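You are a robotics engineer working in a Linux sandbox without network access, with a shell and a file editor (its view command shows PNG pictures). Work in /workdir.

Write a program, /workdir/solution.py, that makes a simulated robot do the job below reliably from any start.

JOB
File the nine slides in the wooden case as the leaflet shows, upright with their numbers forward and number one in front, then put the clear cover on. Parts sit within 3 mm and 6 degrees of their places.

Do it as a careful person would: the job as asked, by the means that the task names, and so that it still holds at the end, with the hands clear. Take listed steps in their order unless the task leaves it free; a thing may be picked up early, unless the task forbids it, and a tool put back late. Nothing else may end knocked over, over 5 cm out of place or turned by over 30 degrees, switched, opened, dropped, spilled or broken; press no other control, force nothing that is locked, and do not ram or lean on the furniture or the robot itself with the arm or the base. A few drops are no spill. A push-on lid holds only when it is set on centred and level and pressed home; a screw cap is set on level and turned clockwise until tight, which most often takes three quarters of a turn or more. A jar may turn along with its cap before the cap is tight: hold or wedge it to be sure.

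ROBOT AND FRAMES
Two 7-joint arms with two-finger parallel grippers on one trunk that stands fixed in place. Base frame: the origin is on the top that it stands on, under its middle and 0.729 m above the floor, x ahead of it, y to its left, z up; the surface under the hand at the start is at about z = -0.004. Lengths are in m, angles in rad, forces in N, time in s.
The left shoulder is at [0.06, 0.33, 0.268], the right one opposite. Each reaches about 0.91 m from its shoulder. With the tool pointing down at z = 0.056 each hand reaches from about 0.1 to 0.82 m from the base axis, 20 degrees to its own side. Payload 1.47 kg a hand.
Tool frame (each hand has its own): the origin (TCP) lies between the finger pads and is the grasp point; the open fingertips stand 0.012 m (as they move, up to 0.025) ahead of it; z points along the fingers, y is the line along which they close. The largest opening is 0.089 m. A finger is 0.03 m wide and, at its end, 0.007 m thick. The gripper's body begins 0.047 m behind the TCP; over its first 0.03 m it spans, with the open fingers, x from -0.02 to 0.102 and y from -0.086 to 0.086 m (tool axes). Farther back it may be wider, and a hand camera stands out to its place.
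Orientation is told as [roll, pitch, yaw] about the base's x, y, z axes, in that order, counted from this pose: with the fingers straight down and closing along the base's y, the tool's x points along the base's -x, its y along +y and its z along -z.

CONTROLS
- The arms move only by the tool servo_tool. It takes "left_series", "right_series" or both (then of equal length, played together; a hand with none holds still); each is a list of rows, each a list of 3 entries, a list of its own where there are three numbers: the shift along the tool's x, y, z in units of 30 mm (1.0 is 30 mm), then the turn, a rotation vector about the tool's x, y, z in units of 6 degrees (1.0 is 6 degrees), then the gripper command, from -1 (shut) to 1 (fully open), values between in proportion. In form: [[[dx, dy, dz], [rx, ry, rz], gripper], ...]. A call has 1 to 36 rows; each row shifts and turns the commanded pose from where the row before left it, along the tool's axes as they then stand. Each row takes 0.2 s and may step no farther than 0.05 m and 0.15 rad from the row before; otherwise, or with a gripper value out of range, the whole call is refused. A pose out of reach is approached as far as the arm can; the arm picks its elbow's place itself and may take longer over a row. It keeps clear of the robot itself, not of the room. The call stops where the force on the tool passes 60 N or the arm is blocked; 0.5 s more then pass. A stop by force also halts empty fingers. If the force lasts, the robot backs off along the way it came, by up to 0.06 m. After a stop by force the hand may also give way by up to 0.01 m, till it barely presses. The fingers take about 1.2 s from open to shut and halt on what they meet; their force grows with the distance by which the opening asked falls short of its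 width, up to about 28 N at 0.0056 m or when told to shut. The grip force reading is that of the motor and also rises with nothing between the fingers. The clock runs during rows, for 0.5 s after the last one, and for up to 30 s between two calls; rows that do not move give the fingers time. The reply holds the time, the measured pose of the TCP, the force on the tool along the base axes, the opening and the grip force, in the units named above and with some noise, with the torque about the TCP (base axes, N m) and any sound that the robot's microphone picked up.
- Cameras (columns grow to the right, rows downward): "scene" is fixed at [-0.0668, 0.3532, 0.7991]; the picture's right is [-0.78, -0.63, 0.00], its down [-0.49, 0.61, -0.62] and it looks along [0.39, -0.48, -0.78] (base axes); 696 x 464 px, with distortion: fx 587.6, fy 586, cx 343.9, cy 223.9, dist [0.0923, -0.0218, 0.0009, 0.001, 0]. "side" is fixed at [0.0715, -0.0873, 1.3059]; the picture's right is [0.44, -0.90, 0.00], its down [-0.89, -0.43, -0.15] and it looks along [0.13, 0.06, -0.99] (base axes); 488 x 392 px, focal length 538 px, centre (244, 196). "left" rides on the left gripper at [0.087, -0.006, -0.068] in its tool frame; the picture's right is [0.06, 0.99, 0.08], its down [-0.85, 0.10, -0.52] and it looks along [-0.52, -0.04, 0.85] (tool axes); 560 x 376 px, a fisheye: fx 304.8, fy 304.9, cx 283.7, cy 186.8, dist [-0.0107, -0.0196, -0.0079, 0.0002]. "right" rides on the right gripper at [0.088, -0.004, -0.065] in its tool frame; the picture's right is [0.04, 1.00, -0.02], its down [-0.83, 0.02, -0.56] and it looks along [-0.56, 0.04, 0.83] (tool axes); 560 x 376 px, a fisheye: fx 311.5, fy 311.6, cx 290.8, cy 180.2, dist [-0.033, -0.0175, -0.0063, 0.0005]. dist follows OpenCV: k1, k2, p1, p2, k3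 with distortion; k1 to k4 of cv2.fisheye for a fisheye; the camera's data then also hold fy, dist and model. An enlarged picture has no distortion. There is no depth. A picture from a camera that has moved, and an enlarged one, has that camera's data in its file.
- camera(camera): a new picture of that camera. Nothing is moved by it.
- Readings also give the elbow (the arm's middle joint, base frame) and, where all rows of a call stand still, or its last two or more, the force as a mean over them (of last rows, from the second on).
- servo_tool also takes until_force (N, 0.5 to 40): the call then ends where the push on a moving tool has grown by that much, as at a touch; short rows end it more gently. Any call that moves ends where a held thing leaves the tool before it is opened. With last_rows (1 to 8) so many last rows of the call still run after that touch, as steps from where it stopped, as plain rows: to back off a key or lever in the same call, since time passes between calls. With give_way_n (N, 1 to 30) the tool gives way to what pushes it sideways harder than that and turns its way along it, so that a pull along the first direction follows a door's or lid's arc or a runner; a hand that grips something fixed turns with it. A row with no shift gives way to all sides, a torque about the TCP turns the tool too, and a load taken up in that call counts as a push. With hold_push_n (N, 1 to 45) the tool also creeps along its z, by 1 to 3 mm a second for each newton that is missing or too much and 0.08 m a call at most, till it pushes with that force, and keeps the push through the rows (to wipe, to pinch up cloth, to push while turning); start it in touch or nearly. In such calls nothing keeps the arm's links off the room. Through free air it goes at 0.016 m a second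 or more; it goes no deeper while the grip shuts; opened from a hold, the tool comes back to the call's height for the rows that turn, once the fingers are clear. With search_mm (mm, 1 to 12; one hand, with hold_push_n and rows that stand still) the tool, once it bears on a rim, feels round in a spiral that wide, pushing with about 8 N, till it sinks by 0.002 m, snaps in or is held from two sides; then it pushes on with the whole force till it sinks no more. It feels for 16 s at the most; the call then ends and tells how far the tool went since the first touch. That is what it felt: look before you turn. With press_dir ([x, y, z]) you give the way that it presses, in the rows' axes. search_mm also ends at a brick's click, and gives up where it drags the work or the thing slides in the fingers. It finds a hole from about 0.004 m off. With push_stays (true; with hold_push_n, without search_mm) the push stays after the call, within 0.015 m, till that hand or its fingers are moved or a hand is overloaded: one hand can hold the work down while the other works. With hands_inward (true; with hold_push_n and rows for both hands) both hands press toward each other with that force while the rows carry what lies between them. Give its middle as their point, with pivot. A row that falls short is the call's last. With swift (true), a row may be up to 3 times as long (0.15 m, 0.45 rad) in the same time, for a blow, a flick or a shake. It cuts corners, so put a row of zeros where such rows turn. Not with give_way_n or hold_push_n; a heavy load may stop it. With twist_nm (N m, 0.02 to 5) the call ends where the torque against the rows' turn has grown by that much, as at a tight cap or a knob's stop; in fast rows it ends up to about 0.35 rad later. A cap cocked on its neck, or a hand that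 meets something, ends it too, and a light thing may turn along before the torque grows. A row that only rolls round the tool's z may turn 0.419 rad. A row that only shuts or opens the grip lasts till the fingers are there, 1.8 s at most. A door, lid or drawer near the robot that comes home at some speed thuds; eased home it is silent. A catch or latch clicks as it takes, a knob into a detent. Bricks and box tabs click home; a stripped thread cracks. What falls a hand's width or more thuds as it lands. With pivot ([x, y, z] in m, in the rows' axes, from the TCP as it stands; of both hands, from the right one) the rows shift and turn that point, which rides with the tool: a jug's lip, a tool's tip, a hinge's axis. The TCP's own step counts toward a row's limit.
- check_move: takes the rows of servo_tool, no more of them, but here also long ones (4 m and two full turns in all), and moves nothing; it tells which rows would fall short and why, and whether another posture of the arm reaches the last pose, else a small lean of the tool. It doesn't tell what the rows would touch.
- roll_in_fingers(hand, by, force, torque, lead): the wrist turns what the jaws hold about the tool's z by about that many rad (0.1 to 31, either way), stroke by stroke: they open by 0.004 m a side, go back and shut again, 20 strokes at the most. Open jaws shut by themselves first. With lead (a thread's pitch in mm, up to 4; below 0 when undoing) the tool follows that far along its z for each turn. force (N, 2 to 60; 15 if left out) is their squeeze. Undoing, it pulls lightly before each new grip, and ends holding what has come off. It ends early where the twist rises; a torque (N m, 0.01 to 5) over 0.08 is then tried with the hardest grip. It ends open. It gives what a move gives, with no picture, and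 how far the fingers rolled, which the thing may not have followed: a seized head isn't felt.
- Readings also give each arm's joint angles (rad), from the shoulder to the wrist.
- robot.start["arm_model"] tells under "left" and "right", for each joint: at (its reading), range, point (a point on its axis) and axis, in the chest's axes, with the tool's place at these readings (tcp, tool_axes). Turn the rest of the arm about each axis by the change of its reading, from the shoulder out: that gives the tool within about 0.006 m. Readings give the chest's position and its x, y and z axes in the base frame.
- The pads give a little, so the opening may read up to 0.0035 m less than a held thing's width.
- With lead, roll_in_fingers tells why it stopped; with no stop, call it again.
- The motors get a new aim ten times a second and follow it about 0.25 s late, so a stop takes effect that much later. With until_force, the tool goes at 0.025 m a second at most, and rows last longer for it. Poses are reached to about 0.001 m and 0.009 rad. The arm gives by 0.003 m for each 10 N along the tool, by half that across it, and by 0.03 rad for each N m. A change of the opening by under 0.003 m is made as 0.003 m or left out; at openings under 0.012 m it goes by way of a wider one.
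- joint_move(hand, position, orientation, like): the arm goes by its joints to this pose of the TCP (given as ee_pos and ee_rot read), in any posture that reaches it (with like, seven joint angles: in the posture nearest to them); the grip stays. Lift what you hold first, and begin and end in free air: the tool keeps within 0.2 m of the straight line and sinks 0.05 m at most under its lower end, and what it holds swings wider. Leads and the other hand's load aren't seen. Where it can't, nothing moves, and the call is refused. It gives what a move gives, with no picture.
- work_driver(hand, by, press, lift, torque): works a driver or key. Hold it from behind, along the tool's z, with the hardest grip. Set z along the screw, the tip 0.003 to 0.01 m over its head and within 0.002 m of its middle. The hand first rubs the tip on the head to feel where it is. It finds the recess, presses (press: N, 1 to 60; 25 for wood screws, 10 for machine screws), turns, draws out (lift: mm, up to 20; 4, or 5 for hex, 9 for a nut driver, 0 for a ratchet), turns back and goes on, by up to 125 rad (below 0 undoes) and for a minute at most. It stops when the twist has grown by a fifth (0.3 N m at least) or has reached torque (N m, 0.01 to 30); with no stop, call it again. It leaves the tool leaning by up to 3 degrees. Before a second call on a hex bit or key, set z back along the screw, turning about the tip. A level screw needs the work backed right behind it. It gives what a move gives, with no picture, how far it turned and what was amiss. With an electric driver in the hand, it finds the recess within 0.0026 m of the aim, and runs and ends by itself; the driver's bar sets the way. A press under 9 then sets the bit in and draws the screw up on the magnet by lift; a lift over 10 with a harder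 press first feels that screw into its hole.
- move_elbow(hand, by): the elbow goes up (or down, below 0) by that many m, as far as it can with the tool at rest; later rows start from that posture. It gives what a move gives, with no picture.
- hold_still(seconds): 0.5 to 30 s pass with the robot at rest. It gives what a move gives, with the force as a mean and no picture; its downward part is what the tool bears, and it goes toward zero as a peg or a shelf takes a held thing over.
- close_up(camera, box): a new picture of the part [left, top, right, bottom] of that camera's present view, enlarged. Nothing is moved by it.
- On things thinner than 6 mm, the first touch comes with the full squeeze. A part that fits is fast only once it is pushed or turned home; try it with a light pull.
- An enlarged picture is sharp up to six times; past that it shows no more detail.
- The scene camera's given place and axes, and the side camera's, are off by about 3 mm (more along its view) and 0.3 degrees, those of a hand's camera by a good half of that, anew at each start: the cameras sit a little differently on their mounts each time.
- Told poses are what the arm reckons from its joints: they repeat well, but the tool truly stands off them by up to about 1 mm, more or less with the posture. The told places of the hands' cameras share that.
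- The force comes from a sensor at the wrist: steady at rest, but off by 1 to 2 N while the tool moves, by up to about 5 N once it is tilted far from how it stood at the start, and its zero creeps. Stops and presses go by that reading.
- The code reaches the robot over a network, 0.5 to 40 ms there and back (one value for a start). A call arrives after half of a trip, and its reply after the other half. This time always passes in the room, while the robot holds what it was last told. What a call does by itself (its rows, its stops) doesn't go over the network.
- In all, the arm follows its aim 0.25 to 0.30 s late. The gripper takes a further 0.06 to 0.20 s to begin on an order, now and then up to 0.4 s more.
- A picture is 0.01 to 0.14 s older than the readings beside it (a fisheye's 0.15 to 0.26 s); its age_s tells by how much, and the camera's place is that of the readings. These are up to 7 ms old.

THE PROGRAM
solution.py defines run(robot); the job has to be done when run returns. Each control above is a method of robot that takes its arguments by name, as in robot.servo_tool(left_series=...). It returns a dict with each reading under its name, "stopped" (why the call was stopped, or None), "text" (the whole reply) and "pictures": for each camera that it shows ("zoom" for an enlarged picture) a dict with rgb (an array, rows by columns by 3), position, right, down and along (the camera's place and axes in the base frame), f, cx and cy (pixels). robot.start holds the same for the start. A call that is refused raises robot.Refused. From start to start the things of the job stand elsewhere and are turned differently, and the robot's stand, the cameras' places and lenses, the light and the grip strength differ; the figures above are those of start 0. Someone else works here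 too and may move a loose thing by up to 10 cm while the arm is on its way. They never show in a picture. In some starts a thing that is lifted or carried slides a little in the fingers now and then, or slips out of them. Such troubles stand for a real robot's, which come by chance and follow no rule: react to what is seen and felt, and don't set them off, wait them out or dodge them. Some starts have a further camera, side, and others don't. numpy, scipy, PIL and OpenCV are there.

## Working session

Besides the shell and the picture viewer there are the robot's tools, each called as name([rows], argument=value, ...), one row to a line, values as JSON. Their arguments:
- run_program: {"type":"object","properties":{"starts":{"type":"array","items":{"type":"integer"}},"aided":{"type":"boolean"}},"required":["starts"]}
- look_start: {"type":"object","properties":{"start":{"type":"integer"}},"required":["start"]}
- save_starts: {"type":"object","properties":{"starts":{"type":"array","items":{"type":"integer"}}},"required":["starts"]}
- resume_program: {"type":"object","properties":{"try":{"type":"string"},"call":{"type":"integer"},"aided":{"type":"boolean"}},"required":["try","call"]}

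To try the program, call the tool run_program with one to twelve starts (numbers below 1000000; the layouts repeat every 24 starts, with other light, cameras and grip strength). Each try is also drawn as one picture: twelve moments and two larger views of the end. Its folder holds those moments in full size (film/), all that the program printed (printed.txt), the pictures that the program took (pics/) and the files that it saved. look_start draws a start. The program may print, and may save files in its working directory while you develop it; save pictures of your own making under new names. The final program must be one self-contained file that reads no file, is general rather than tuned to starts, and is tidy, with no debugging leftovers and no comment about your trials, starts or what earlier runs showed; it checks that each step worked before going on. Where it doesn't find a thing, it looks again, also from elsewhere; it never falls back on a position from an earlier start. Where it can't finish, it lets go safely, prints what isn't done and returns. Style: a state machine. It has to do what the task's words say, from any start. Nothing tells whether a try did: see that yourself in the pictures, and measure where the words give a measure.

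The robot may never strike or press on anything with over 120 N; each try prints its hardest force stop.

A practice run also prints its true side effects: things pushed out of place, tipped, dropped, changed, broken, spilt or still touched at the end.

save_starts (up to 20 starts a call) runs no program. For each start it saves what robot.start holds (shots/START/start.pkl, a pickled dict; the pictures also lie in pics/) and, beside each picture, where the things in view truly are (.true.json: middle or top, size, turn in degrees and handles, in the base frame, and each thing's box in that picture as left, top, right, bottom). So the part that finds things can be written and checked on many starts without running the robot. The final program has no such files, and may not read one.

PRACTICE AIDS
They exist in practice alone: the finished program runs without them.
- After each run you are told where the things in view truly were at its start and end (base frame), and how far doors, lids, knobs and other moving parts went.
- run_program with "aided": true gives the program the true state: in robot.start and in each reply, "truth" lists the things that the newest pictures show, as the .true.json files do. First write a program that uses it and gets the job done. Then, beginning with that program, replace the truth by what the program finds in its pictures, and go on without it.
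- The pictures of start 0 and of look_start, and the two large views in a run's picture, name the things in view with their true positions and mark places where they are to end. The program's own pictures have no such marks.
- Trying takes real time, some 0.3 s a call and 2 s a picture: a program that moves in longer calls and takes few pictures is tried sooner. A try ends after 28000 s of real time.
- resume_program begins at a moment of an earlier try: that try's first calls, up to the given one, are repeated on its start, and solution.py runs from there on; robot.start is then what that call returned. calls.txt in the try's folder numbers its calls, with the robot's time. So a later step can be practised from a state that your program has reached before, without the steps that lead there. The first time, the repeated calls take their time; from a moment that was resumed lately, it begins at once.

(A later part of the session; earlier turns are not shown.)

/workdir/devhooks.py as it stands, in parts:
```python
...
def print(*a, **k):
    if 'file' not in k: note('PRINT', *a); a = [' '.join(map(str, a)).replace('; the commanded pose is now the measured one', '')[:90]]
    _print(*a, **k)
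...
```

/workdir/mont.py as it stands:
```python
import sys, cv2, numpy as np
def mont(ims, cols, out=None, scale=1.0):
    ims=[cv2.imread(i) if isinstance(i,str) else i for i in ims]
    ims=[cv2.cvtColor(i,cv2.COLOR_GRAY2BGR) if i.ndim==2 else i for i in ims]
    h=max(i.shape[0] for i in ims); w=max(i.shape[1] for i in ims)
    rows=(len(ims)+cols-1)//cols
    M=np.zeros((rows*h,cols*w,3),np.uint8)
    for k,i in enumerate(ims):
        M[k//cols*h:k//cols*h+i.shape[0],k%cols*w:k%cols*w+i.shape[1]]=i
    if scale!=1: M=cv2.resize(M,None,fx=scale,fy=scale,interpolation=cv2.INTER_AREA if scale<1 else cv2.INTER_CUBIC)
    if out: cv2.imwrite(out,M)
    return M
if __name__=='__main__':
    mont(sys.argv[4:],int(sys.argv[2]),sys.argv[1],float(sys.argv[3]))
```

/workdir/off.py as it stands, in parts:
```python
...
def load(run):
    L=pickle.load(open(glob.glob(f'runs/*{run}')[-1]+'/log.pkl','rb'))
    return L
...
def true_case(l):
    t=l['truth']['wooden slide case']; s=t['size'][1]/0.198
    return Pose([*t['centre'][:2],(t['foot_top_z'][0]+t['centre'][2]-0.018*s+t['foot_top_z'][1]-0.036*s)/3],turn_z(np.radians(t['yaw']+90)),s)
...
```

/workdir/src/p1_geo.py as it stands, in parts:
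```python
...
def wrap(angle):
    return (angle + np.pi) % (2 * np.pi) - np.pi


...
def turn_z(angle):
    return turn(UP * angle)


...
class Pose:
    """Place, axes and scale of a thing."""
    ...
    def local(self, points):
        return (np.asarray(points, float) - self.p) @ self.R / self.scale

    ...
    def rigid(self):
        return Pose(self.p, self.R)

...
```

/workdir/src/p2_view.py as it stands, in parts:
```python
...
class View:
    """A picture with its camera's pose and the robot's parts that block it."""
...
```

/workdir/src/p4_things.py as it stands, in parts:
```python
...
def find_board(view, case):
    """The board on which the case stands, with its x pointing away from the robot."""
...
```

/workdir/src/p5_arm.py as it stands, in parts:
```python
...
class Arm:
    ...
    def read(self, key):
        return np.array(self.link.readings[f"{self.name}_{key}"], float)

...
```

```bash
cd /workdir && sed -n 1,330p src/p7_job.py
```

```text
# ---------------------------------------------------------------- the job

GLANCE = 0.7      # turn of the hand that shows the camera a slide's face
MOST_STEPS, MOST_TROUBLES = 300, 30


class Thing:
    """What is known of a loose slide or of the cover."""

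    def __init__(self, pose, outline, box):
        self.pose, self.outline, self.box = pose, outline, box
        self.number, self.examined, self.failed_grips = None, False, []

    def corners(self, margin=0.0):
        return self.pose.world(corners(*self.box, margin))


class Job:
    """Each state is a method that does one step, checks it and returns the next state."""

    def __init__(self, robot):
        self.link = Link(robot)
        self.arms = [Arm(self.link, "left"), Arm(self.link, "right")]
        self.case = self.cover = None
        self.levels = {}            # the board's height as each calibrated arm sees it
        self.slides, self.filed, self.covered = [], [], False
        self.thing = self.grip = self.planned = self.taken_at = None
        self.lost_at, self.places, self.just_found = None, [], False

    def run(self):
        state, troubles = self.find_case, 0
        for _ in range(MOST_STEPS):
            try:
                state = state()
            except (Trouble, np.linalg.LinAlgError, cv2.error) as trouble:
                print(f"{state.__name__}: {trouble}")
                state, troubles = self.recover, troubles + 1
            if state is None or troubles > MOST_TROUBLES:
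                break
        self.finish()

    # what is known

    @property
    def middle(self):
        return self.case.p if self.case else vec(0.3, 0, 0)

    @property
    def level(self):
        return self.middle[2]

    @property
    def other(self):
        return self.arms[self.arm is self.arms[0]]

    @property
    def missing(self):
        return [number for number in NUMBERS if number not in self.filed]

    @property
    def holding(self):
        return bool(self.grip) and max(0.8 * MM, self.grip.width - 5 * MM) < self.arm.width < self.grip.width + 4 * MM

    @property
    def skyline(self):
        """The height of the tallest thing on the board."""
        resting = [thing for thing in (*self.slides, self.cover) if thing and not (self.grip and thing is self.thing)]
        return max([self.level + FLOOR + 2 * SLIDE[2], *(thing.corners()[:, 2].max() for thing in resting)])

    @property
    def cruise(self):
        """The height of the TCP at which the hand and its load, even if that slides, pass over everything."""
        if not self.grip:
            return self.skyline + 0.035
        return self.skyline + 0.022 + self.grip.tool.local(corners(*self.thing.box))[:, 2].max()

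    def arm_for(self, point):
        return self.arms[int(point[1] < self.middle[1])]

    def all_places(self):
        return [self.middle + [x, y, 0] for x, y in ((0, 0.16), (0, -0.16), (0, 0), (0, 0.3), (-0.05, -0.28),
                                                     (-0.1, 0.12), (-0.1, -0.12), (0.08, 0.1), (0.08, -0.1))]

    def forget(self, place):
        """The thing is not where it was thought to be; it will be looked for near the place first."""
        self.slides = [slide for slide in self.slides if slide is not self.thing]
        self.cover = None if self.thing is self.cover else self.cover
        if self.thing.examined:
            self.lost_at, self.places = vec(*place[:2], self.level), self.all_places()

    def blocks(self):
        """What may hide the thing from the camera."""
        boxes = [slide_box(slide.pose) for slide in self.slides if slide is not self.thing]
        if self.thing in self.slides and self.thing.pose.R[2, 2] > 0.95:
            boxes.append(Box(self.thing.pose, *HOLDER))
        return boxes + case_blocks(self.case, self.filed) + hand_boxes(self.other.pose, self.other.width)

    def obstacles(self):
        boxes = case_solids(self.case) + [Box(slot_pose(self.case, n), -LEANING, LEANING) for n in self.filed]
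        boxes += [slide_box(slide.pose) for slide in self.slides if slide is not self.thing]
        if self.cover not in (None, self.thing):
            boxes += [Box(self.cover.pose.shifted(-UP * 2.5 * MM), *box) for box in (COVER_BODY, KNOB)]
        return boxes + [ground_box(min(self.level, self.thing.corners()[:, 2].min()) - 3 * MM)]

    # planning

    def standoff(self, grip):
        """The pose on the way to a grip at which the hand can turn above everything."""
        pose = grip.on(self.thing.pose) @ Pose([0, 0, -0.04])
        lowest = min(pose.turned(UP * twist).world(hand_points(grip.opening))[:, 2].min()
                     for twist in (-GLANCE, 0, GLANCE))
        return pose @ Pose([0, 0, min(0, lowest - self.skyline - 0.013) / np.cos(lean_of(pose))])

    def release_height(self, grip, number):
        """How far above its seat a slide is let go so that the fingers keep off its neighbours."""
        tool, obstacles = grip.on(slot_pose(self.case, number)), self.obstacles()
        for height in np.arange(2, 17, 1.0) * MM:
            if clearance(tool.shifted(UP * height), grip.opening, obstacles) > 1.2 * MM:
                return height
        return None

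    def can_file(self, arm, grip):
        number = self.thing.number or self.missing[-1]
        tool = grip.on(slot_pose(self.case, number))
        return lean_of(tool) < 0.6 and self.release_height(grip, number) and arm.reaches(tool, opening=grip.opening)

    def cover_seat(self, arm, grip):
        """The cover on the case, the way round that needs the least turning and that the arm reaches."""
        seats = [self.case @ Pose(UP * SHOULDER, turn_z(way)) for way in (0, np.pi)]
        seats.sort(key=lambda seat: -seat.R[:, 0] @ self.cover.pose.R[:, 0])
        return next((seat for seat in seats if arm.reaches(grip.on(seat))), None)

    def plan_grip(self, grips, penalty=lambda arm, grip: 0):
        """Picks the arm and the grip that suit the thing best as it stands now."""
        pose, obstacles, ways = self.thing.pose, self.obstacles(), []
        for arm, grip in itertools.product(self.arms, grips):
            tool = grip.on(pose)
            if lean_of(tool) < 0.9:
                camera_outward = tool.R[1, 0] * np.sign(pose.p[1] - self.middle[1])
                cost = grip.cost + 1.5 * lean_of(tool) + 0.05 * camera_outward + 0.15 * (arm != self.arm_for(pose.p))
                for failed_arm, failed in self.thing.failed_grips:
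                    cost += 0.2 * sum((tool.near(failed, 6 * MM), abs(tool.R[:, 1] @ failed.R[:, 1]) > 0.9,
                                       arm is failed_arm and tool.near(failed, 1, 0.3)))
                ways.append((cost, arm, grip, tool))
        best, least = None, np.inf
        for cost, arm, grip, tool in sorted(ways, key=lambda way: way[0]):
            if cost >= least:
                break
            room = clearance(tool, grip.opening, obstacles)
            cost += 0.1 * max(0, 3 - room / MM) + 2 * (room < 0)
            if room > -3 * MM and cost < least and arm.reaches(tool, self.standoff(grip), opening=grip.opening):
                cost += penalty(arm, grip) + 0.3 * max(0, abs(arm.solve(tool)[6]) - 2.3)
                if cost < least:
                    best, least = (arm, grip, tool), cost
                    note('plan', arm.name, cost, 'room', room * 1e3, 'w', grip.width, grip.tool.p * 1e3, 'lean', lean_of(tool), 'yaw', yaw_of(tool))
        if best is None:
            self.forget(pose.p)
            raise Trouble("no grip reaches it")
        arm, grip, self.planned = best
        self.use(arm)
        arm.opening = grip.opening
        return grip

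    def plan_meeting(self):
        """The grip with which the other hand takes the slide, and the slide's pose in the air."""
        giver, taker = self.arm, self.other
        in_the_way = hand_boxes(self.grip.tool, self.grip.opening)
        grips = [grip for grip in slide_grips(self.case.scale) if lean_of(grip.tool) < 0.6]
        for grip in sorted(grips, key=lambda grip: grip.cost + lean_of(grip.tool)):
            if clearance(grip.tool, grip.opening, in_the_way) > 2.5 * MM and self.can_file(taker, grip):
                for pose in meeting_poses(giver, self.grip, grip, self.middle):
                    tool = grip.on(pose)
                    if giver.reaches(self.grip.on(pose)) and taker.reaches(tool, tool @ Pose([0, 0, -0.05])):
                        note('meeting', pose.p, grip.width, grip.tool.p * 1e3, giver.solve(self.grip.on(pose)), taker.solve(grip.on(pose)))
                        return grip, pose
        raise Trouble("the other hand cannot take the slide")

    # moving

    def use(self, arm):
        self.arm = arm
        self.other.park()
        if arm in self.levels:
            self.case = self.case.at_height(self.levels[arm])

    def go(self, goal):
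        self.arm.travel(goal, self.cruise, self.middle)

    def rise(self, extra=0.0):
        self.arm.move_to(np.maximum(self.arm.pose.p, [-np.inf, -np.inf, self.cruise + extra]), stride=0.016)

    def close_on(self, grip):
        """Feels its way to the grip and shuts the fingers."""
        arm, pose = self.arm, self.thing.pose.rigid()
        tool = grip.on(pose)
        beyond = 4 * MM if self.thing is not self.cover and abs(grip.tool.R[0, 2]) > 0.9 else 0
        arm.set_opening(grip.opening)
        arm.arrive(tool @ Pose([0, 0, min(-0.035, tool.local(arm.pose.p)[2])]))
        arm.move_to(tool.world([0, 0, -grip.depth - 4 * MM]))
        short = arm.feel_to(tool.world([0, 0, beyond])) - beyond
        note('at grip', tool.local(arm.pose.p) * 1e3, rotvec_of(tool.R.T @ arm.pose.R) * 1e3, short * 1e3)
        if short < 2.5 * MM:
            arm.set_opening(0)
            self.grip = grip.slid_to(grip.tool @ Pose(tool.local(arm.pose.p) * [1, 0, 1]))
            note('shut', arm.width)
        if not self.holding:
            self.let_go(grip)
            raise Trouble("the fingers did not get hold of it")

    def pick_up(self, grip):
        self.study(grip)
        self.close_on(grip)
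        self.taken_at = {self.arm: self.arm.pose}
        self.rise()

    def let_go(self, grip):
        self.grip = None
        self.arm.set_opening(grip.opening)
        self.arm.back_off(grip.depth + 0.017)

    # looking

    def fit_case_here(self, spread):
        view = self.arm.look(self.case.world(corners(*CASE_BOX)))
        loose = [slide_box(slide.pose) for slide in self.slides if slide is not self.thing]
        fit = Fit(self.case, case_outline(self.filed), [view], spread, loose)
        note('case', fit.support, fit.weakest(0), fit.weakest(1), self.case.local(fit.pose.p) * 1e3, dev_case(fit.pose))
        return fit

    def measure_case(self):
        """Measures the case anew. If only its long sides show, it is enough that they have not moved."""
        fit = self.fit_case_here([0.004, 0.004, 0, 0, 0, 0.03, 0])
        sideways = Pose(self.case.world(self.case.local(fit.pose.p) * [0, 1, 0]), fit.pose.R, self.case.scale)
        just_found, self.just_found = self.just_found, False
        if fit.shows(0.5, 0.38):
            self.case = fit.pose
        elif fit.weakest(0) > 0.4 and sideways.near(self.case, 2 * MM, 0.02):
            self.case = sideways
        else:
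            return just_found
        return True

    def spot_case(self, around):
        """Whether the case shows from here. The digits on its floor tell its front until slides hide them."""
        for guess in case_candidates(self.arm.look(), around, (0.14, 0.2), self.case.scale if self.case else 0.96):
            guesses = [guess, guess.turned(UP * np.pi)]
            if self.filed:
                guesses = [max(guesses, key=lambda pose: pose.R[:, 0] @ self.case.R[:, 0])]
            fit = fit_case(guesses, self.arm.look(guess.world(corners(*CASE_BOX, 0.012))), self.filed)
            note('found', fit.support, fit.weakest(0, 1), dev_case(fit.pose))
            if fit.shows(0.55, 0.38):
                self.case = Pose(fit.pose.p, fit.pose.R, (self.case if self.levels else fit.pose).scale)
                self.just_found = bool(self.grip)
                return True
        return False

    def look_at_thing(self):
        return self.arm.look(self.thing.corners(7 * MM))

    def glances(self, grip):
        """Views of the thing from one side of the grip and then from the other."""
        arm, standoff, poses = self.arm, self.standoff(grip), []
        twist, ahead = arm.posture(standoff)[6], standoff.R[:, 0]
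        standoff = standoff.shifted(ahead * min(0, ahead @ (self.thing.pose.p - standoff.p) - 5 * MM))
        for side in (-1, 1):
            turned = standoff.turned(UP * side * GLANCE)
            options = turned, standoff @ Pose([0, side * 0.05, 0]), turned.shifted(0.05 * ahead)
            options = [pose for pose in options if arm.reaches(pose, opening=grip.opening)]
            poses += sorted(options, key=lambda pose: abs(arm.solve(pose)[6] - twist) > 1.7)[:1]
        for pose in sorted(poses, key=lambda pose: abs(arm.solve(pose)[6] - arm.joints[6])):
            self.go(pose)
            yield self.look_at_thing()

    def fit_thing(self, views, slacks):
        """Measures the thing anew, starting with each slack. Returns whether every view shows it."""
        thing, blocks = self.thing, self.blocks()
        spread = vec(1, 1, 1, *[15 if len(views) > 1 else 5] * 3, 0)
        quarters = range(4 if thing in self.slides and not thing.examined else 1)
        fits = [Fit(thing.pose.turned([quarter * np.pi / 2, 0, 0]), thing.outline, views, slack * spread, blocks)
                for slack in slacks for quarter in quarters]
        fit = best_fit(Fit(fit.pose, thing.outline, views, slacks[0] * spread, blocks) for fit in fits)
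        note('fit', fit.supports, fit.weakest(1, 0 if thing is self.cover else 2), 'seen', fit.seen, (dev_cover if thing is self.cover else dev_slide)(fit.pose))
        if min(fit.supports) < 0.38 or not fit.shows(0.45, 0.35):
            return False
        thing.pose = fit.pose
        return True

    def measure_grip(self):
        """Where the hand's camera sees the held slide's face, notes how it has slid in the fingers."""
        pose = self.grip.thing(self.arm.pose, self.case.scale)
        if abs(self.grip.tool.R[0, 0]) > 0.5:
            view = self.arm.look(pose.world(corners(-SLIDE, SLIDE, 12 * MM)))
            fit = Fit(pose.shifted(-UP * 4 * MM), slide_outline, [view], [0.003, 0.001, 0.007, 0.01, 0.1, 0.01, 0])
            note('in hand', fit.support, fit.weakest(1, 2), fit.seen, dev_slide(pose), dev_slide(fit.pose))
            if fit.shows(0.7, 0.6):
                self.grip = self.grip.slid_to(fit.pose.rigid().inverse() @ self.arm.pose)

    def study(self, grip):
        """Measures the thing from all sides, last from where the fingers will close in on it."""
        standoff = self.standoff(grip)
        views = list(self.glances(grip))
        self.go(standoff)
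        if not self.fit_thing(views + [self.look_at_thing()], (2.5 * MM, 5 * MM)):
            self.forget(self.thing.pose.p)
            raise Trouble("it is no longer where it was")

    def survey(self, centre, fallen_too):
        """Looks at the place from three sides and notes the slides and the cover that show there."""
        arm, views = self.arm, []
        arm.opening = arm.FULL_OPENING
        x, y, z = centre
        inner = max(y, self.middle[1] - 0.18)
        for eye, yaw in ((vec(x + 0.01, inner, z + 0.38), 0.5),
                         (vec(min(x, self.middle[0]) + 0.16, inner - arm.side * 0.08, z + 0.36), 1),
                         (vec(max(x - 0.16, 0.1), np.clip(y - arm.side * 0.04, -0.09, 0.09), z + 0.36), 0)):
            goal = arm.viewpoint(eye, centre + 0.03 * UP, arm.side * yaw * np.pi)
            if arm.reaches(goal):
                self.go(goal)
                views.append(arm.look(centre + corners([-0.13, -0.12, 0.03], [0.13, 0.12, 0.03])))
        note('views', len(views))
        if len(views) > 1:
            area = views, centre, 0.15, self.level, self.case.scale
            if self.missing:
                self.note_slides(area, fallen_too)
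            fit = find_cover(*area)
            note('cover', fit.support, dev_cover(fit.pose))
            if fit.support > 0.55:
                self.cover = Thing(fit.pose, knob_outline, COVER_BOX)
```

```bash
cd /workdir && sed -n 330,600p src/p7_job.py; cat devhooks.py ed.py off.py sum.sh
```

```text
    def note_slides(self, area, fallen_too):
        views, centre = area[:2]
        fits = [fit for fit in find_standing_slides(*area) if Box(self.case, *CASE_BOX).distance(fit.pose.p) > 0]
        if fallen_too:
            blocks = case_blocks(self.case, self.filed)
            fits += find_fallen_slides(*area, blocks)
            fits += [fit_any_way_up(slot_pose(self.case, n), views, SLOT_PLAY, blocks) for n in self.missing]
        solids = [slide_box(slot_pose(self.case, number)) for number in self.filed]
        solids += [ground_box(self.level - 6 * MM), Box(self.case, -vec(*PAPER, 0), vec(*PAPER, FLOOR - 2 * MM))]
        for fit in distinct(fits, 8 * MM): fit.support > 0.46 and note('slide', fit.support, fit.weakest(1, 2), 'seen', fit.seen, dev_slide(fit.pose), 'OK' if fit in solid_ones([fit for fit in fits if fit.seen > 0.3 and fit.shows(0.48, 0.3)], solids) else 'no')
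        fits = solid_ones([fit for fit in fits if fit.seen > 0.3 and fit.shows(0.48, 0.3)], solids)
        self.slides = [slide for slide in self.slides if np.linalg.norm(slide.pose.p - centre) > 0.11
                       or any(fit.pose.near(slide.pose, 6 * MM) for fit in fits)]
        known = [slide.pose for slide in self.slides] + [slot_pose(self.case, number) for number in self.filed]
        self.slides += [Thing(fit.pose, slide_outline, (-SLIDE, SLIDE)) for fit in fits
                        if not any(fit.pose.near(pose, 6 * MM) for pose in known)]

    # states

    def find_case(self):
        """Looks for the case from above; a hand that holds something first tries from where it is."""
        self.use(self.arm)
        if self.grip and self.spot_case(self.middle):
            return self.choose
        x, y, z = self.middle
        for shift in (0, -0.12, 0.12):
            target = vec(x, np.clip(y + shift, -0.18, 0.18), z)
            goals = [self.arm.viewpoint(target + [-0.04, 0, 0.45], target, self.arm.side * yaw) for yaw in (0, 1)]
            self.go(next(filter(self.arm.reaches, goals), goals[0]))
            if self.spot_case(target):
                return self.choose
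        raise Trouble("the case is not to be seen")

    def calibrate(self):
        """Looks at the case from all round, which gives its size and the camera's true seat on the hand."""
        arm = next(arm for arm in self.arms if arm not in self.levels)
        self.use(arm)
        axes, fits = Pose(self.case.p, turn_z(wrap(2 * self.case.yaw) / 2)), []
        for x, y, z, yaw in ((-0.03, 0, 0.42, 0), (-0.1, 0, 0.19, 0), (0, 0.085, 0.19, 1.5), (0.04, 0, 0.21, 1),
                             (0, -0.085, 0.19, 0.5)):
            goal = arm.viewpoint(axes.world([x, y * arm.side, z]), axes.p, axes.yaw + arm.side * yaw * np.pi)
            if arm.reaches(goal):
                self.go(goal)
                fits.append(self.fit_case_here([0.007, 0.007, 0.007, 0, 0, 0.02, 0]))
                if not fits[-1].shows(0.5, 0.38):
                    return self.find_case
        self.case, correction, wobble = calibrate_camera(self.case, fits, not self.levels)
        note('cal', len(fits), wobble * 1e3, correction.p * 1e3, dev_case(self.case))
        if wobble > 1 * MM:
            return self.find_case
        arm.correction, self.levels[arm] = correction, self.level
        self.places = self.all_places()
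        self.survey(self.middle + [0, arm.side * 0.16, 0], fallen_too=False)
        return self.choose

    def choose(self):
        """Decides what comes next. The slides go in from the back to the front, as on the leaflet."""
        if len(self.levels) < len(self.arms):
            return self.calibrate
        if self.grip:
            return self.put_cover if self.thing is self.cover else self.insert_slide
        self.thing = self.planned = None
        if self.lost_at is not None:
            return self.search
        if not self.missing:
            self.thing = self.cover
            return self.take_cover if self.cover else self.search
        unnumbered = [slide for slide in self.slides if slide.number is None]
        spare = set(self.missing) - {slide.number for slide in self.slides}
        if len(unnumbered) == len(spare) == 1 and unnumbered[0].examined:
            unnumbered[0].number = spare.pop()

        def rank(slide):
            return (len(slide.failed_grips), slide.number is None, slide.examined,
                    np.linalg.norm(slide.pose.p - self.arm.pose.p))
        self.thing = min((slide for slide in self.slides if slide.number in (None, self.missing[-1])),
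                         key=rank, default=None)
        if self.thing is None:
            return self.search
        return self.take_slide if self.thing.examined else self.read_slide

    def search(self):
        """Surveys the place where something was lost, or else the next of all places."""
        if self.lost_at is None and not self.places:
            return None
        place, self.lost_at = self.places.pop(0) if self.lost_at is None else self.lost_at, None
        self.use(self.arm_for(place))
        self.survey(place, fallen_too=True)
        return self.choose

    def read_slide(self):
        """Reads the slide's number. That, or a blank face, tells which way round it stands."""
        slide, views = self.thing, []
        for view in self.glances(self.plan_grip(slide_grips(self.case.scale))):
            views.append(view)
            if not self.fit_thing(views, (2 * MM,)):
                self.forget(slide.pose.p)
                break
            label = read_label(slide.pose, view, self.blocks())
            if label is not None and (slide.pose.local(view.eye)[0] > 0) != (label == BLANK):
                slide.pose = slide.pose.turned(UP * np.pi)
            if label in NUMBERS:
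                slide.number = label
                break
        slide.examined = True
        return self.choose

    def take_slide(self):
        def penalty(arm, grip):
            if self.thing.number and self.can_file(arm, grip):
                return 0
            leaves_top_free = lean_of(grip.tool) > 1.0
            return 1.2 if leaves_top_free else np.inf
        self.pick_up(self.plan_grip(slide_grips(self.case.scale), penalty))
        return self.insert_slide

    def hand_over(self):
        """The other hand measures the slide and takes it from above its top edge."""
        grip, pose = self.plan_meeting()
        slide, giver, taker, given = self.thing, self.arm, self.other, self.grip
        self.go(given.on(pose))
        slide.pose = given.thing(giver.pose, self.case.scale)
        standoff = grip.on(slide.pose) @ Pose([0, 0, -0.05])
        away = -np.sign(slide.pose.local(giver.pose.p)[0] + 1e-4) * slide.pose.R[:, 0]
        taker.opening = max(0.04, grip.opening)
        self.arm, self.grip = taker, None
        try:
            taker.swing(standoff.shifted(vec(0, taker.side * 0.05, 0.15)), taker.posture(standoff))
            taker.glide(standoff.shifted(0.04 * away))
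            views = [self.look_at_thing()]
            taker.glide(standoff)
            if not self.fit_thing(views + [self.look_at_thing()], (3 * MM, 6 * MM, 10 * MM)):
                raise Trouble("the slide is not to be seen in the other hand")
            slide.number = slide.number or read_label(slide.pose, views[0]) or self.missing[-1]
            self.close_on(grip)
        except Trouble:
            self.arm, self.grip = giver, given
            raise
        giver.set_opening(given.opening)
        giver.back_off(0.05)
        return self.insert_slide

    def insert_slide(self):
        arm, grip, number = self.arm, self.grip, self.thing.number
        self.use(arm)
        if number is None or not self.can_file(arm, grip):
            return self.hand_over
        height, depth = self.release_height(grip, number), (RIM - FLOOR) * self.case.scale
        self.go(grip.on(slot_pose(self.case, number)).at_height(self.cruise))
        if not self.measure_case():
            return self.find_case
        dev_held(self, 'hover')
        self.measure_grip()
        seat = self.grip.on(slot_pose(self.case, number))
        arm.arrive(seat.shifted(UP * (depth + 0.03)), stride=0.015)
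        arm.move_to(seat.p + UP * (depth + 0.018))
        height += arm.feel_to(seat.p + UP * height)
        note('in', seat.local(arm.pose.p) * 1e3, arm.force, height * 1e3)
        if not self.holding or height > depth - 4 * MM:
            raise Trouble("the slide did not go into its slot")
        self.let_go(grip)
        return self.check_slide

    def check_slide(self):
        """The slide has to stand on the floor of its own slot and show its number to the front."""
        arm, slide = self.arm, self.thing
        slide.pose = place = slot_pose(self.case, slide.number)
        self.rise()
        arm.opening = 0.03
        poses = [Pose(place.p, tool_axes(yaw)).at_height(self.cruise + 0.01)
                 for yaw in (yaw_of(arm.pose), arm.side * 1.2, arm.side * 2.0)]
        poses = [pose.shifted(-(0.04 + 0.06 * pose.R[:, 0] @ place.R[:, 0]) * place.R[:, 0]) for pose in poses]
        for pose in filter(arm.reaches, poses):
            self.go(pose)
            view = self.look_at_thing()
            fit = Fit(place, slide_outline, [view], SLOT_PLAY, self.blocks())
            note('check', fit.support, fit.weakest(1, 2), place.local(fit.pose.p) * 1e3, dev_slide(fit.pose))
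            if fit.shows(0.4, 0.35) and fit.pose.near(place, 2.5 * MM) and read_label(fit.pose, view) == slide.number:
                self.slides.remove(slide)
                self.filed.append(slide.number)
                self.places = self.all_places()
                return self.choose
        self.forget(place.p)
        raise Trouble(f"slide {slide.number} does not stand in its slot")

    def take_cover(self):
        self.cover.examined = True
        grips = cover_grips(self.case.scale)
        self.pick_up(self.plan_grip(grips, lambda arm, grip: 0 if self.cover_seat(arm, grip) else np.inf))
        return self.put_cover

    def put_cover(self):
        arm, grip = self.arm, self.grip
        place = self.case.inverse() @ self.cover_seat(arm, grip)
        self.go(grip.on(self.case @ place).at_height(self.cruise))
        if not self.measure_case():
            return self.find_case
        dev_held(self, 'hover')
        seat = grip.on(self.case @ place)
        arm.arrive(seat.shifted(UP * 0.045))
        arm.feel_to(seat.p - UP * 0.005, force=6)
        note('on', seat.local(arm.pose.p) * 1e3, arm.force)
        if not self.holding:
            raise Trouble("the cover slipped out of the fingers")
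        self.cover.pose = self.case @ place
        self.let_go(grip)
        return self.check_cover

    def check_cover(self):
        """The cover has to sit level and centred on the case's shoulder."""
        seat = self.cover.pose
        self.rise(0.015)
        self.study(self.plan_grip(cover_grips(self.case.scale), lambda arm, grip: arm is not self.arm))
        note('cover off', seat.local(self.cover.pose.p) * 1e3, rotvec_of(seat.R.T @ self.cover.pose.R) * 1e3)
        self.covered = self.cover.pose.near(seat, 2.5 * MM, 0.07)
        return None if self.covered else self.choose

    def put_back(self):
        """Sets what the hand holds down where it was taken, or else on a free place."""
        if self.holding:
            arm, grip, obstacles = self.arm, self.grip, self.obstacles()
            tools = [arm.upright(place + UP * 0.03, arm.joints[6]) for place in self.all_places()]
            tool = self.taken_at.get(arm) or max(tools, key=lambda tool: (
                arm.reaches(tool), min(0.02, clearance(tool, arm.FULL_OPENING, obstacles[:-1]))))
            self.go(tool.at_height(self.cruise))
            arm.feel_to(tool.p)
            self.let_go(grip)
            self.forget(tool.p)
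        return self.choose

    def recover(self):
        """Sorts out what the hand still holds and gets it clear. A grip that failed is avoided from then on."""
        self.link.rest()
        if self.grip and not self.holding:
            self.grip = None
            self.forget(self.arm.pose.p)
        self.other.park()
        self.rise(0 if self.grip else 0.05)
        if not self.planned:
            return self.choose if self.case else self.find_case
        self.thing.failed_grips.append((self.arm, self.planned))
        if len(self.thing.failed_grips) < 2:
            return self.choose
        return self.put_back if self.grip else self.search if self.places else self.choose

    def finish(self):
        """Empties the hands, takes them clear of the work and tells what is left undone."""
        for step in (self.put_back, *(arm.park for arm in self.arms)):
            with contextlib.suppress(Trouble):
                step()
        if self.missing:
            print("Not done: these slides are not filed:", *self.missing)
        if not self.covered:
            print("Not done: the cover is not on the case.")


def run(robot):
    Job(robot).run()

# ======== development hooks ========
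import pickle as _pickle, time as _time, io as _io
np.set_printoptions(suppress=True, linewidth=220, precision=2)
DEV = {'log': [], 'tag': '', 'truth': {}, 'text': [], 'n': 0, 'arms': {}}
def note(*a):
    s = _io.StringIO(); print(*[round(x, 3) if isinstance(x, float) else [round(y, 2) for y in x] if isinstance(x, list) and x and isinstance(x[0], float) else x for x in a], file=s); DEV['text'].append('[%d] ' % DEV['n'] + s.getvalue())
_call = Link.call
def _logged_call(self, control, **kw):
    DEV['n'] += 1
    try:
        r = _call(self, control, **kw)
    except Trouble as e:
        note('REFUSED', e); raise
    for t in r.get('truth') or []: DEV['truth'][t['name']] = dict(t, n=DEV['n'])
    if r.get('stopped'): note('   stopped:', control, r['stopped'])
    for line in r['text'].split('\n'):
        if any(w in line.lower() for w in ('sound', 'heard', 'thud', 'click', 'short', 'slid')): note('   text:', line)
    if control in ('camera', 'close_up'):
        h = kw['camera']; pic = r['pictures']['zoom' if control == 'close_up' else h]
        rec = {k: v for k, v in pic.items() if k != 'rgb'}
        rec['jpg'] = cv2.imencode('.jpg', pic['rgb'][..., ::-1], [cv2.IMWRITE_JPEG_QUALITY, 98, cv2.IMWRITE_JPEG_SAMPLING_FACTOR, cv2.IMWRITE_JPEG_SAMPLING_FACTOR_444])[1]
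        arm = DEV['arms'].get(h)
        DEV['log'].append(dict(n=DEV['n'], tag=DEV['tag'], hand=h, pic=rec, truth=dict(DEV['truth']),
                               corr=(arm.correction.p, arm.correction.R) if arm else None,
                               read={k: v for k, v in self.readings.items() if k.startswith(('left_', 'right_', 'clock'))}))
    return r
Link.call = _logged_call
_arm_init = Arm.__init__
def _init(self, link, name):
    _arm_init(self, link, name); DEV['arms'][name] = self
Arm.__init__ = _init
def dev_start(robot):
    DEV.update(log=[], tag='', truth={t['name']: dict(t, n=0) for t in robot.start.get('truth') or []}, text=[], n=0, arms={})
def dev_save():
    _pickle.dump(DEV['log'], open('log.pkl', 'wb')); open('notes.txt', 'w').write(''.join(DEV['text']))
NAMES = 'red yellow blue white green orange black pink teal'.split()
def _fmt(p, yaw): return '(%.1f %.1f %.1f | %.1f)' % (*(np.array(p) * 1e3), np.degrees(yaw))
def true_case_pose(T):
    t = T['wooden slide case']; s = max(t['size'][:2]) / 0.198
    return Pose([*t['centre'][:2], (t['foot_top_z'][0] + t['centre'][2] - 0.018 * s + t['foot_top_z'][1] - 0.036 * s) / 3], turn_z(np.radians(t['yaw'] + 90)), s)
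def dev_case(pose):
    if 'wooden slide case' not in DEV['truth']: return _fmt(pose.p, pose.yaw)
    c = true_case_pose(DEV['truth']); return 'err' + _fmt(pose.p - c.p, wrap(pose.yaw - c.yaw)) + ' s %.4f/%.4f' % (pose.scale, c.scale)
def dev_slide(pose):
    T = {n: t for n, t in DEV['truth'].items() if n.endswith('lecture slide')}
    if not T: return _fmt(pose.p, pose.yaw)
    n = min(T, key=lambda n: np.linalg.norm(T[n]['centre'] - pose.p)); t = T[n]
    return n.split()[0] + _fmt(pose.p - t['centre'], wrap(pose.yaw - np.radians(t['yaw'] + 90))) + (' tilt %.0f/%s' % (np.degrees(np.arccos(pose.R[2, 2])), t['tilt']) if t['tilt'] > 1 or pose.R[2, 2] < 0.9996 else '')
def dev_cover(pose):
    t = DEV['truth'].get('clear slide cover')
    if not t: return _fmt(pose.p, pose.yaw)
    return 'err' + _fmt(pose.world([0, 0, 0.0269]) - t['centre'], wrap(2 * (pose.yaw - np.radians(t['yaw'] + 90))) / 2) + ' tilt %.1f/%s' % (np.degrees(np.arccos(min(1, pose.R[2, 2]))), t['tilt'])
def dev_held(job, tag):
    a = job.arm; pose = job.grip.thing(a.pose, job.case.scale)
    note('held', tag, 'w %.4f' % a.width, (dev_cover if job.thing is job.cover else dev_slide)(pose))
DEV_LIMIT = 1100
_print = print
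def print(*a, **k):
    if 'file' not in k: note('PRINT', *a); a = [' '.join(map(str, a)).replace('; the commanded pose is now the measured one', '')[:90]]
    _print(*a, **k)
def _wrap_state(name):
    f = getattr(Job, name)
    def g(self, *a, **k):
        DEV['tag'] = name; note('== %s  t=%.0f' % (name, self.link.readings['clock']), self.arm.name, *a)
        if DEV['n'] > DEV_LIMIT and name != 'finish': raise RuntimeError('too many calls')
        return f(self, *a, **k)
    g.__name__ = name; setattr(Job, name, g)
for _n in ('find_case', 'calibrate', 'survey', 'read_slide', 'take_slide', 'hand_over', 'insert_slide', 'check_slide', 'take_cover', 'put_cover', 'check_cover', 'put_back', 'recover', 'finish'): _wrap_state(_n)
def run(robot):
    import traceback
    dev_start(robot); job = None
    try:
        job = Job(robot); job.run()
    except Exception as e:
        note(traceback.format_exc()); print('EXC', repr(e)[:200])
        try:
            DEV['tag'] = 'after'; job.link.call('hold_still', seconds=1.0); job.arm.look(); job.link.call('camera', camera='scene')
            for n, t in DEV['truth'].items():
                if 'slide' in n and t['tilt'] > 4: note(t)
        except Exception as e: note(e)
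    finally:
        dev_save(); print('filed', job and job.filed, 'covered', job and job.covered, 'calls', DEV['n'])
def sub(path,a,b,new):
    p=open(path).read(); i=p.index(a); j=p.index(b,i) if b else len(p); open(path,'w').write(p[:i]+new+p[j:])
def rep(path,a,new):
    p=open(path).read(); assert p.count(a)==1,(p.count(a),a); open(path,'w').write(p.replace(a,new))
G,V,F,T,A,GR,J,D='src/p1_geo.py src/p2_view.py src/p3_fit.py src/p4_things.py src/p5_arm.py src/p6_grip.py src/p7_job.py devhooks.py'.split()
import pickle,glob,sys,time
from mont import mont
for f in sorted(glob.glob('src/p*.py')): exec(compile(open(f).read(),f,'exec'))
np.set_printoptions(suppress=True,linewidth=200,precision=2)
def load(run):
    L=pickle.load(open(glob.glob(f'runs/*{run}')[-1]+'/log.pkl','rb'))
    return L
def view(l,corr=None):
    p=dict(l['pic']); p['rgb']=cv2.imdecode(p['jpg'],1)[...,::-1]; h=l['hand']; r=l['read']
    if h not in('left','right'): return View(p)
    tool=Pose(r[h+'_ee_pos'],Rotation.from_euler('xyz',r[h+'_ee_rot']).as_matrix()@TOOL_DOWN)
    v=View(p,corr or (Pose(*l['corr']) if l['corr'] else Pose(np.zeros(3))),finger_boxes(tool,r[h+'_grip_width'],2.5*MM)); v.tool=tool; v.bgr=p['rgb'][...,::-1].copy(); v.l=l; v.width=r[h+'_grip_width']
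    return v
def true_case(l):
    t=l['truth']['wooden slide case']; s=t['size'][1]/0.198
    return Pose([*t['centre'][:2],(t['foot_top_z'][0]+t['centre'][2]-0.018*s+t['foot_top_z'][1]-0.036*s)/3],turn_z(np.radians(t['yaw']+90)),s)
def draw(fit,k=1):
    out=[]
    for t in fit.traces:
        im=cv2.resize(t.view.bgr,None,fx=k,fy=k,interpolation=cv2.INTER_CUBIC)
        u=(t.view.project(fit.pose.world(t.points))+0.5)*k-0.5
        for p,w in zip(u,t.weight): cv2.circle(im,(int(p[0]*16),int(p[1]*16)),20,(0,int(255*w),int(255*(1-w))),-1,cv2.LINE_AA,4)
        out.append(im)
    return out
#!/bin/bash
# short digest of a run's notes
for r in "$@"; do echo "## $r"; grep "PRINT\|text:\|REFUSED\|Traceback\|Error\|cover off\|\] on \|in hand\|\] cal " runs/*$r/notes.txt | sed 's/; the commanded pose.*//; s/hand out of reach, approached as far as the arm can//' | cut -c1-170 | head -${N:-30}; done
```

```bash
cd /workdir && ls runs | tail -30; ls shots | head -40; ls shots/2/pics; cat t6.py; python3 -c "
import json
for t in json.load(open('shots/2/pics/000_scene.true.json')): print({k:v for k,v in t.items() if k not in ('box',)})
" | grep -v "lecture slide" | cut -c1-260
```

```text
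003_start0
004_start12
005_start22
006_start45
006_start46
007_start36
007_start70
008_start1
009_start1
009_start2
009_start3
009_start6
010_start1
011_start3
012_start2
013_start1
013_start2
014_start2
015_start16
015_start3
016_start12
016_start2
016_start3
016_start4
0
1
10
11
12
13
14
15
16
17
18
19
2
20
21
22
23
24
25
26
27
3
4
5
6
7
8
9
000_left.json
000_left.png
000_left.true.json
000_right.json
000_right.png
000_right.true.json
000_scene.json
000_scene.png
000_scene.true.json
000_side.json
000_side.png
000_side.true.json
exec(open('off.py').read())
import json
np.set_printoptions(precision=3)
for run in sorted(glob.glob('runs/0*')):
    try: L=pickle.load(open(run+'/log.pkl','rb'))
    except Exception: continue
    try: l=[l for l in L if l['tag']=='find_case' and l['pic'].get('model')=='fisheye'][0]
    except Exception: continue
    T={}
    for k in L[::-1]: T.update(k['truth'])
    b=T.get('slide sorting board'); t=time.time(); B=find_board(view(l),true_case(l))
    print(run,B.p[:2],'%.1f'%np.degrees(B.yaw),b and (b['centre'],b['yaw']),'%.1fs'%(time.time()-t),[ (n,t['size']) for n,t in T.items() if 'tray' in n])
R=[]
for s in range(24):
    T={}
    for f in glob.glob(f'shots/{s}/pics/*.true.json'):
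        d=json.load(open(f))
        for t in (d if isinstance(d,list) else d['things']): T[t['name']]=t
    st=pickle.load(open(f'shots/{s}/start.pkl','rb')); C=true_case({'truth':T})
    B=find_board(View(st['pictures']['scene']),C).rigid()
    def loc(n):
        t=T.get(n); return [np.nan]*3 if not t else [*B.local(t['centre'])[:2],np.degrees(wrap(2*(np.radians(t['yaw']+90)-B.yaw))/2)]
    R.append([s,C.scale,*loc('wooden slide case'),*loc('lecture slide leaflet'),*loc('blue folder'),*T.get('blue folder',{'size':[0,0]})['size'][:2]])
print(np.array(R))Traceback (most recent call last):
  File "<string>", line 3, in <module>
    for t in json.load(open('shots/2/pics/000_scene.true.json')): print({k:v for k,v in t.items() if k not in ('box',)})
                                                                                        ^^^^^^^
AttributeError: 'str' object has no attribute 'items'
```

View /workdir/runs/016_start2/film.png

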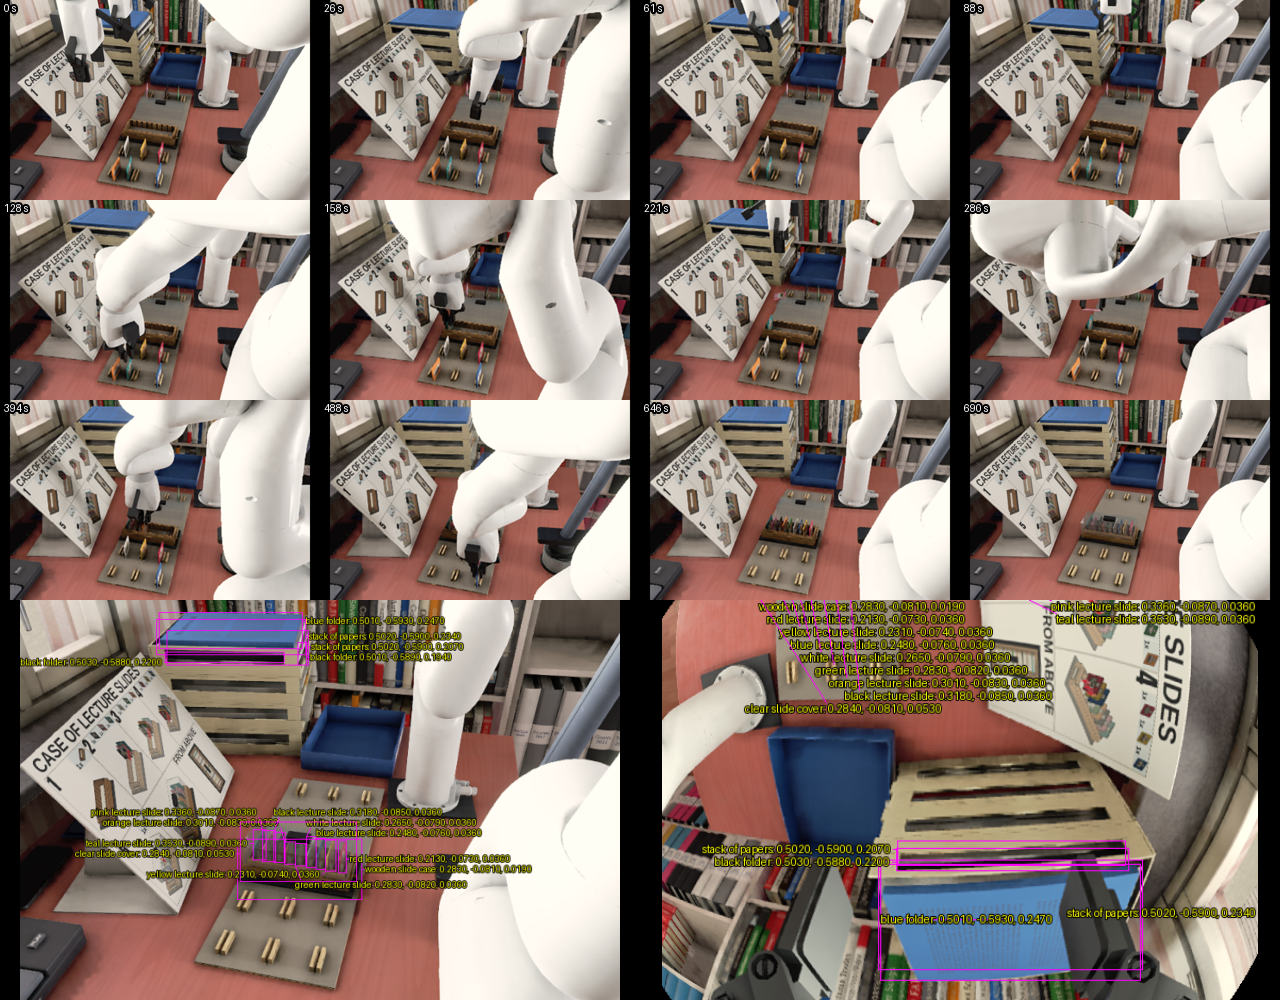

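```bash
cd /workdir && cat > t7.py <<'E'
exec(open('off.py').read())
import json
np.set_printoptions(precision=3)
names={}
for s in range(28):
    T={}
    for f in glob.glob(f'shots/{s}/pics/*.true.json'):
        d=json.load(open(f))
        for t in (d if isinstance(d,list) else d['things']): T[t['name']]=t
    for n,t in T.items():
        if 'lecture slide' not in n or 'leaflet' in n: names.setdefault(n,{})[s]=t
for n,d in names.items(): print(n,len(d),list(d.values())[0]['size'])
B=names.get('slide sorting board',{})
for n,d in names.items():
    R=[]
    for s,t in d.items():
        if s in B:
            b=Pose(B[s]['centre'],turn_z(wrap(2*np.radians(B[s]['yaw']+90))/2))
            if abs(b.yaw)>1: b=Pose(B[s]['centre'],turn_z(wrap(2*np.radians(B[s]['yaw']))/2))
            R.append([*b.local(t['centre']),np.degrees(wrap(4*(np.radians(t['yaw'])-b.yaw))/4),*t['size']])
    if R: R=np.array(R); print(n,len(R),'\n  ',R.min(0),'\n  ',R.max(0))
E
python3 t7.py
```

```text
wooden slide case 26 [0.09, 0.194, 0.035]
clear slide cover 26 [0.067, 0.176, 0.053]
lecture slide leaflet 18 [0.42, 0.193, 0.265]
blue folder 21 [0.218, 0.298, 0.013]
stack of papers 21 [0.224, 0.304, 0.013]
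black folder 21 [0.205, 0.306, 0.013]Traceback (most recent call last):
  File "/workdir/t7.py", line 12, in <module>
    for n,d in names.items(): print(n,len(d),list(d.values())[0]['size'])
                                             ~~~~~~~~~~~~~~~~~~~^^^^^^^^
KeyError: 'size'
```

```bash
cd /workdir && sed -i "s/if 'lecture slide' not in n or 'leaflet' in n:/if 'size' in t and ('lecture slide' not in n or 'leaflet' in n):/" t7.py && python3 t7.py
```

```text
wooden slide case 26 [0.09, 0.194, 0.035]
clear slide cover 26 [0.067, 0.176, 0.053]
lecture slide leaflet 18 [0.42, 0.193, 0.265]
blue folder 21 [0.218, 0.298, 0.013]
stack of papers 21 [0.224, 0.304, 0.013]
black folder 21 [0.205, 0.306, 0.013]
pocket diary 6 [0.051, 0.14, 0.015]
slide sorting board 3 [0.472, 0.193, 0.016]
folded glasses 4 [0.145, 0.052, 0.043]
disc player 1 [0.235, 0.2, 0.038]
wooden slide case 3 
   [ 0.     0.024  0.014 -4.     0.086  0.186  0.034] 
   [0.005 0.032 0.015 4.    0.089 0.192 0.035]
clear slide cover 3 
   [-0.    -0.117  0.023 -3.     0.064  0.169  0.051] 
   [ 0.015 -0.086  0.024  0.     0.066  0.174  0.052]
lecture slide leaflet 3 
   [ 0.235 -0.053  0.124  0.     0.42   0.193  0.265] 
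   [ 0.265 -0.024  0.125  5.     0.42   0.193  0.265]
blue folder 1 
   [ 0.284 -0.43   0.252  0.     0.207  0.32   0.013] 
   [ 0.284 -0.43   0.252  0.     0.207  0.32   0.013]
stack of papers 1 
   [ 0.284 -0.427  0.237  0.     0.208  0.275  0.013] 
   [ 0.284 -0.427  0.237  0.     0.208  0.275  0.013]
pocket diary 1 
   [ 0.072  0.341 -0.001 21.     0.053  0.145  0.015] 
   [ 0.072  0.341 -0.001 21.     0.053  0.145  0.015]
slide sorting board 3 
   [0.    0.    0.    0.    0.47  0.193 0.016] 
   [0.    0.    0.    0.    0.484 0.198 0.016]
folded glasses 2 
   [ 0.341  0.364  0.054 30.     0.141  0.051  0.042] 
   [ 0.343  0.39   0.055 30.     0.145  0.052  0.043]
```

```bash
cd /workdir && cat > t8.py <<'E'
exec(open('off.py').read())
import json
np.set_printoptions(precision=3)
R=[]
for s in range(24):
    T={}
    for f in glob.glob(f'shots/{s}/pics/*.true.json'):
        d=json.load(open(f))
        for t in (d if isinstance(d,list) else d['things']): T[t['name']]=t
    if 'wooden slide case' not in T or 'size' not in T['wooden slide case']: continue
    st=pickle.load(open(f'shots/{s}/start.pkl','rb')); C=true_case({'truth':T})
    B=find_board(View(st['pictures']['scene']),C).rigid()
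    def loc(n):
        t=T.get(n); return [np.nan]*3 if not t or 'size' not in t else [*B.local(t['centre'])[:2],np.degrees(wrap(4*(np.radians(t['yaw']+90)-B.yaw))/4)]
    R.append([s,C.scale,*B.p[:2],np.degrees(B.yaw),*loc('wooden slide case'),*loc('lecture slide leaflet'),*loc('blue folder')])
print(np.array(R))
E
python3 t8.py
```

```text
[[ 0.     0.98   0.287 -0.028  1.     0.005  0.012 -7.     0.239 -0.023  6.     0.299 -0.387  3.   ]
 [ 1.     0.965  0.291 -0.044  2.     0.006  0.015  0.     0.24  -0.047 -7.       nan    nan    nan]
 [ 2.     0.98   0.275 -0.123 -7.     0.003  0.043  0.     0.251 -0.017  4.     0.291 -0.386  2.   ]
 [ 3.     0.944  0.304  0.019  6.     0.002  0.03  -4.     0.253 -0.055  0.     0.28  -0.432  0.   ]
 [ 4.     0.995  0.295 -0.1   -4.    -0.005  0.015 -7.       nan    nan    nan  0.286 -0.389  1.   ]
 [ 5.     0.939  0.304  0.032  5.    -0.002  0.021 -1.     0.232 -0.059 -4.       nan    nan    nan]
 [ 6.     0.939  0.29   0.061  5.     0.004  0.024  4.     0.235 -0.032  5.       nan    nan    nan]
 [ 7.     0.96   0.284  0.068 -3.     0.001  0.021  0.       nan    nan    nan    nan    nan    nan]
 [ 8.     0.934  0.292 -0.045  3.     0.     0.021  0.     0.23  -0.011  1.     0.272 -0.4    0.   ]
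 [ 9.     0.97   0.3    0.004  6.     0.004  0.021 -1.     0.268 -0.05   0.       nan    nan    nan]
 [10.     0.949  0.291 -0.09  -6.    -0.002  0.009  0.     0.247 -0.053  3.     0.296 -0.428  1.   ]
 [11.     0.949  0.293 -0.061 -1.    -0.002  0.063  4.     0.225  0.051  0.     0.305 -0.33   3.   ]
 [12.     0.924  0.302 -0.05   5.     0.019  0.016 13.     0.277 -0.045  0.     0.299 -0.414  1.   ]
 [13.     0.965  0.292  0.045 -5.     0.001  0.015  0.       nan    nan    nan  0.286 -0.442  1.   ]
 [14.     0.96   0.27  -0.147 -3.    -0.002  0.024  0.       nan    nan    nan  0.29  -0.427  1.   ]
 [15.     0.949  0.315 -0.13  -2.    -0.002  0.024 -1.       nan    nan    nan  0.273 -0.426  1.   ]
 [16.     0.939  0.263 -0.08  -3.     0.006  0.033 -4.     0.258 -0.049  2.     0.273 -0.43  -1.   ]
 [17.     0.955  0.267 -0.039  2.    -0.003  0.027  0.     0.253 -0.017 -3.     0.292 -0.412  1.   ]
 [19.     0.955  0.315 -0.029  2.    -0.006  0.015  0.       nan    nan    nan  0.292 -0.428  1.   ]
 [20.     0.934  0.263 -0.141 -3.     0.004  0.024  5.     0.239 -0.042 -7.     0.278 -0.416 -1.   ]
 [21.     0.97   0.266  0.077  6.    -0.001  0.03   1.     0.249 -0.01  -6.     0.296 -0.393  1.   ]
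 [22.     0.995  0.29  -0.085  1.    -0.006  0.033  0.       nan    nan    nan  0.281 -0.403 -1.   ]
 [23.     0.955  0.29   0.003  5.     0.008  0.035  0.     0.243 -0.045 -1.     0.289 -0.406  0.   ]]
```

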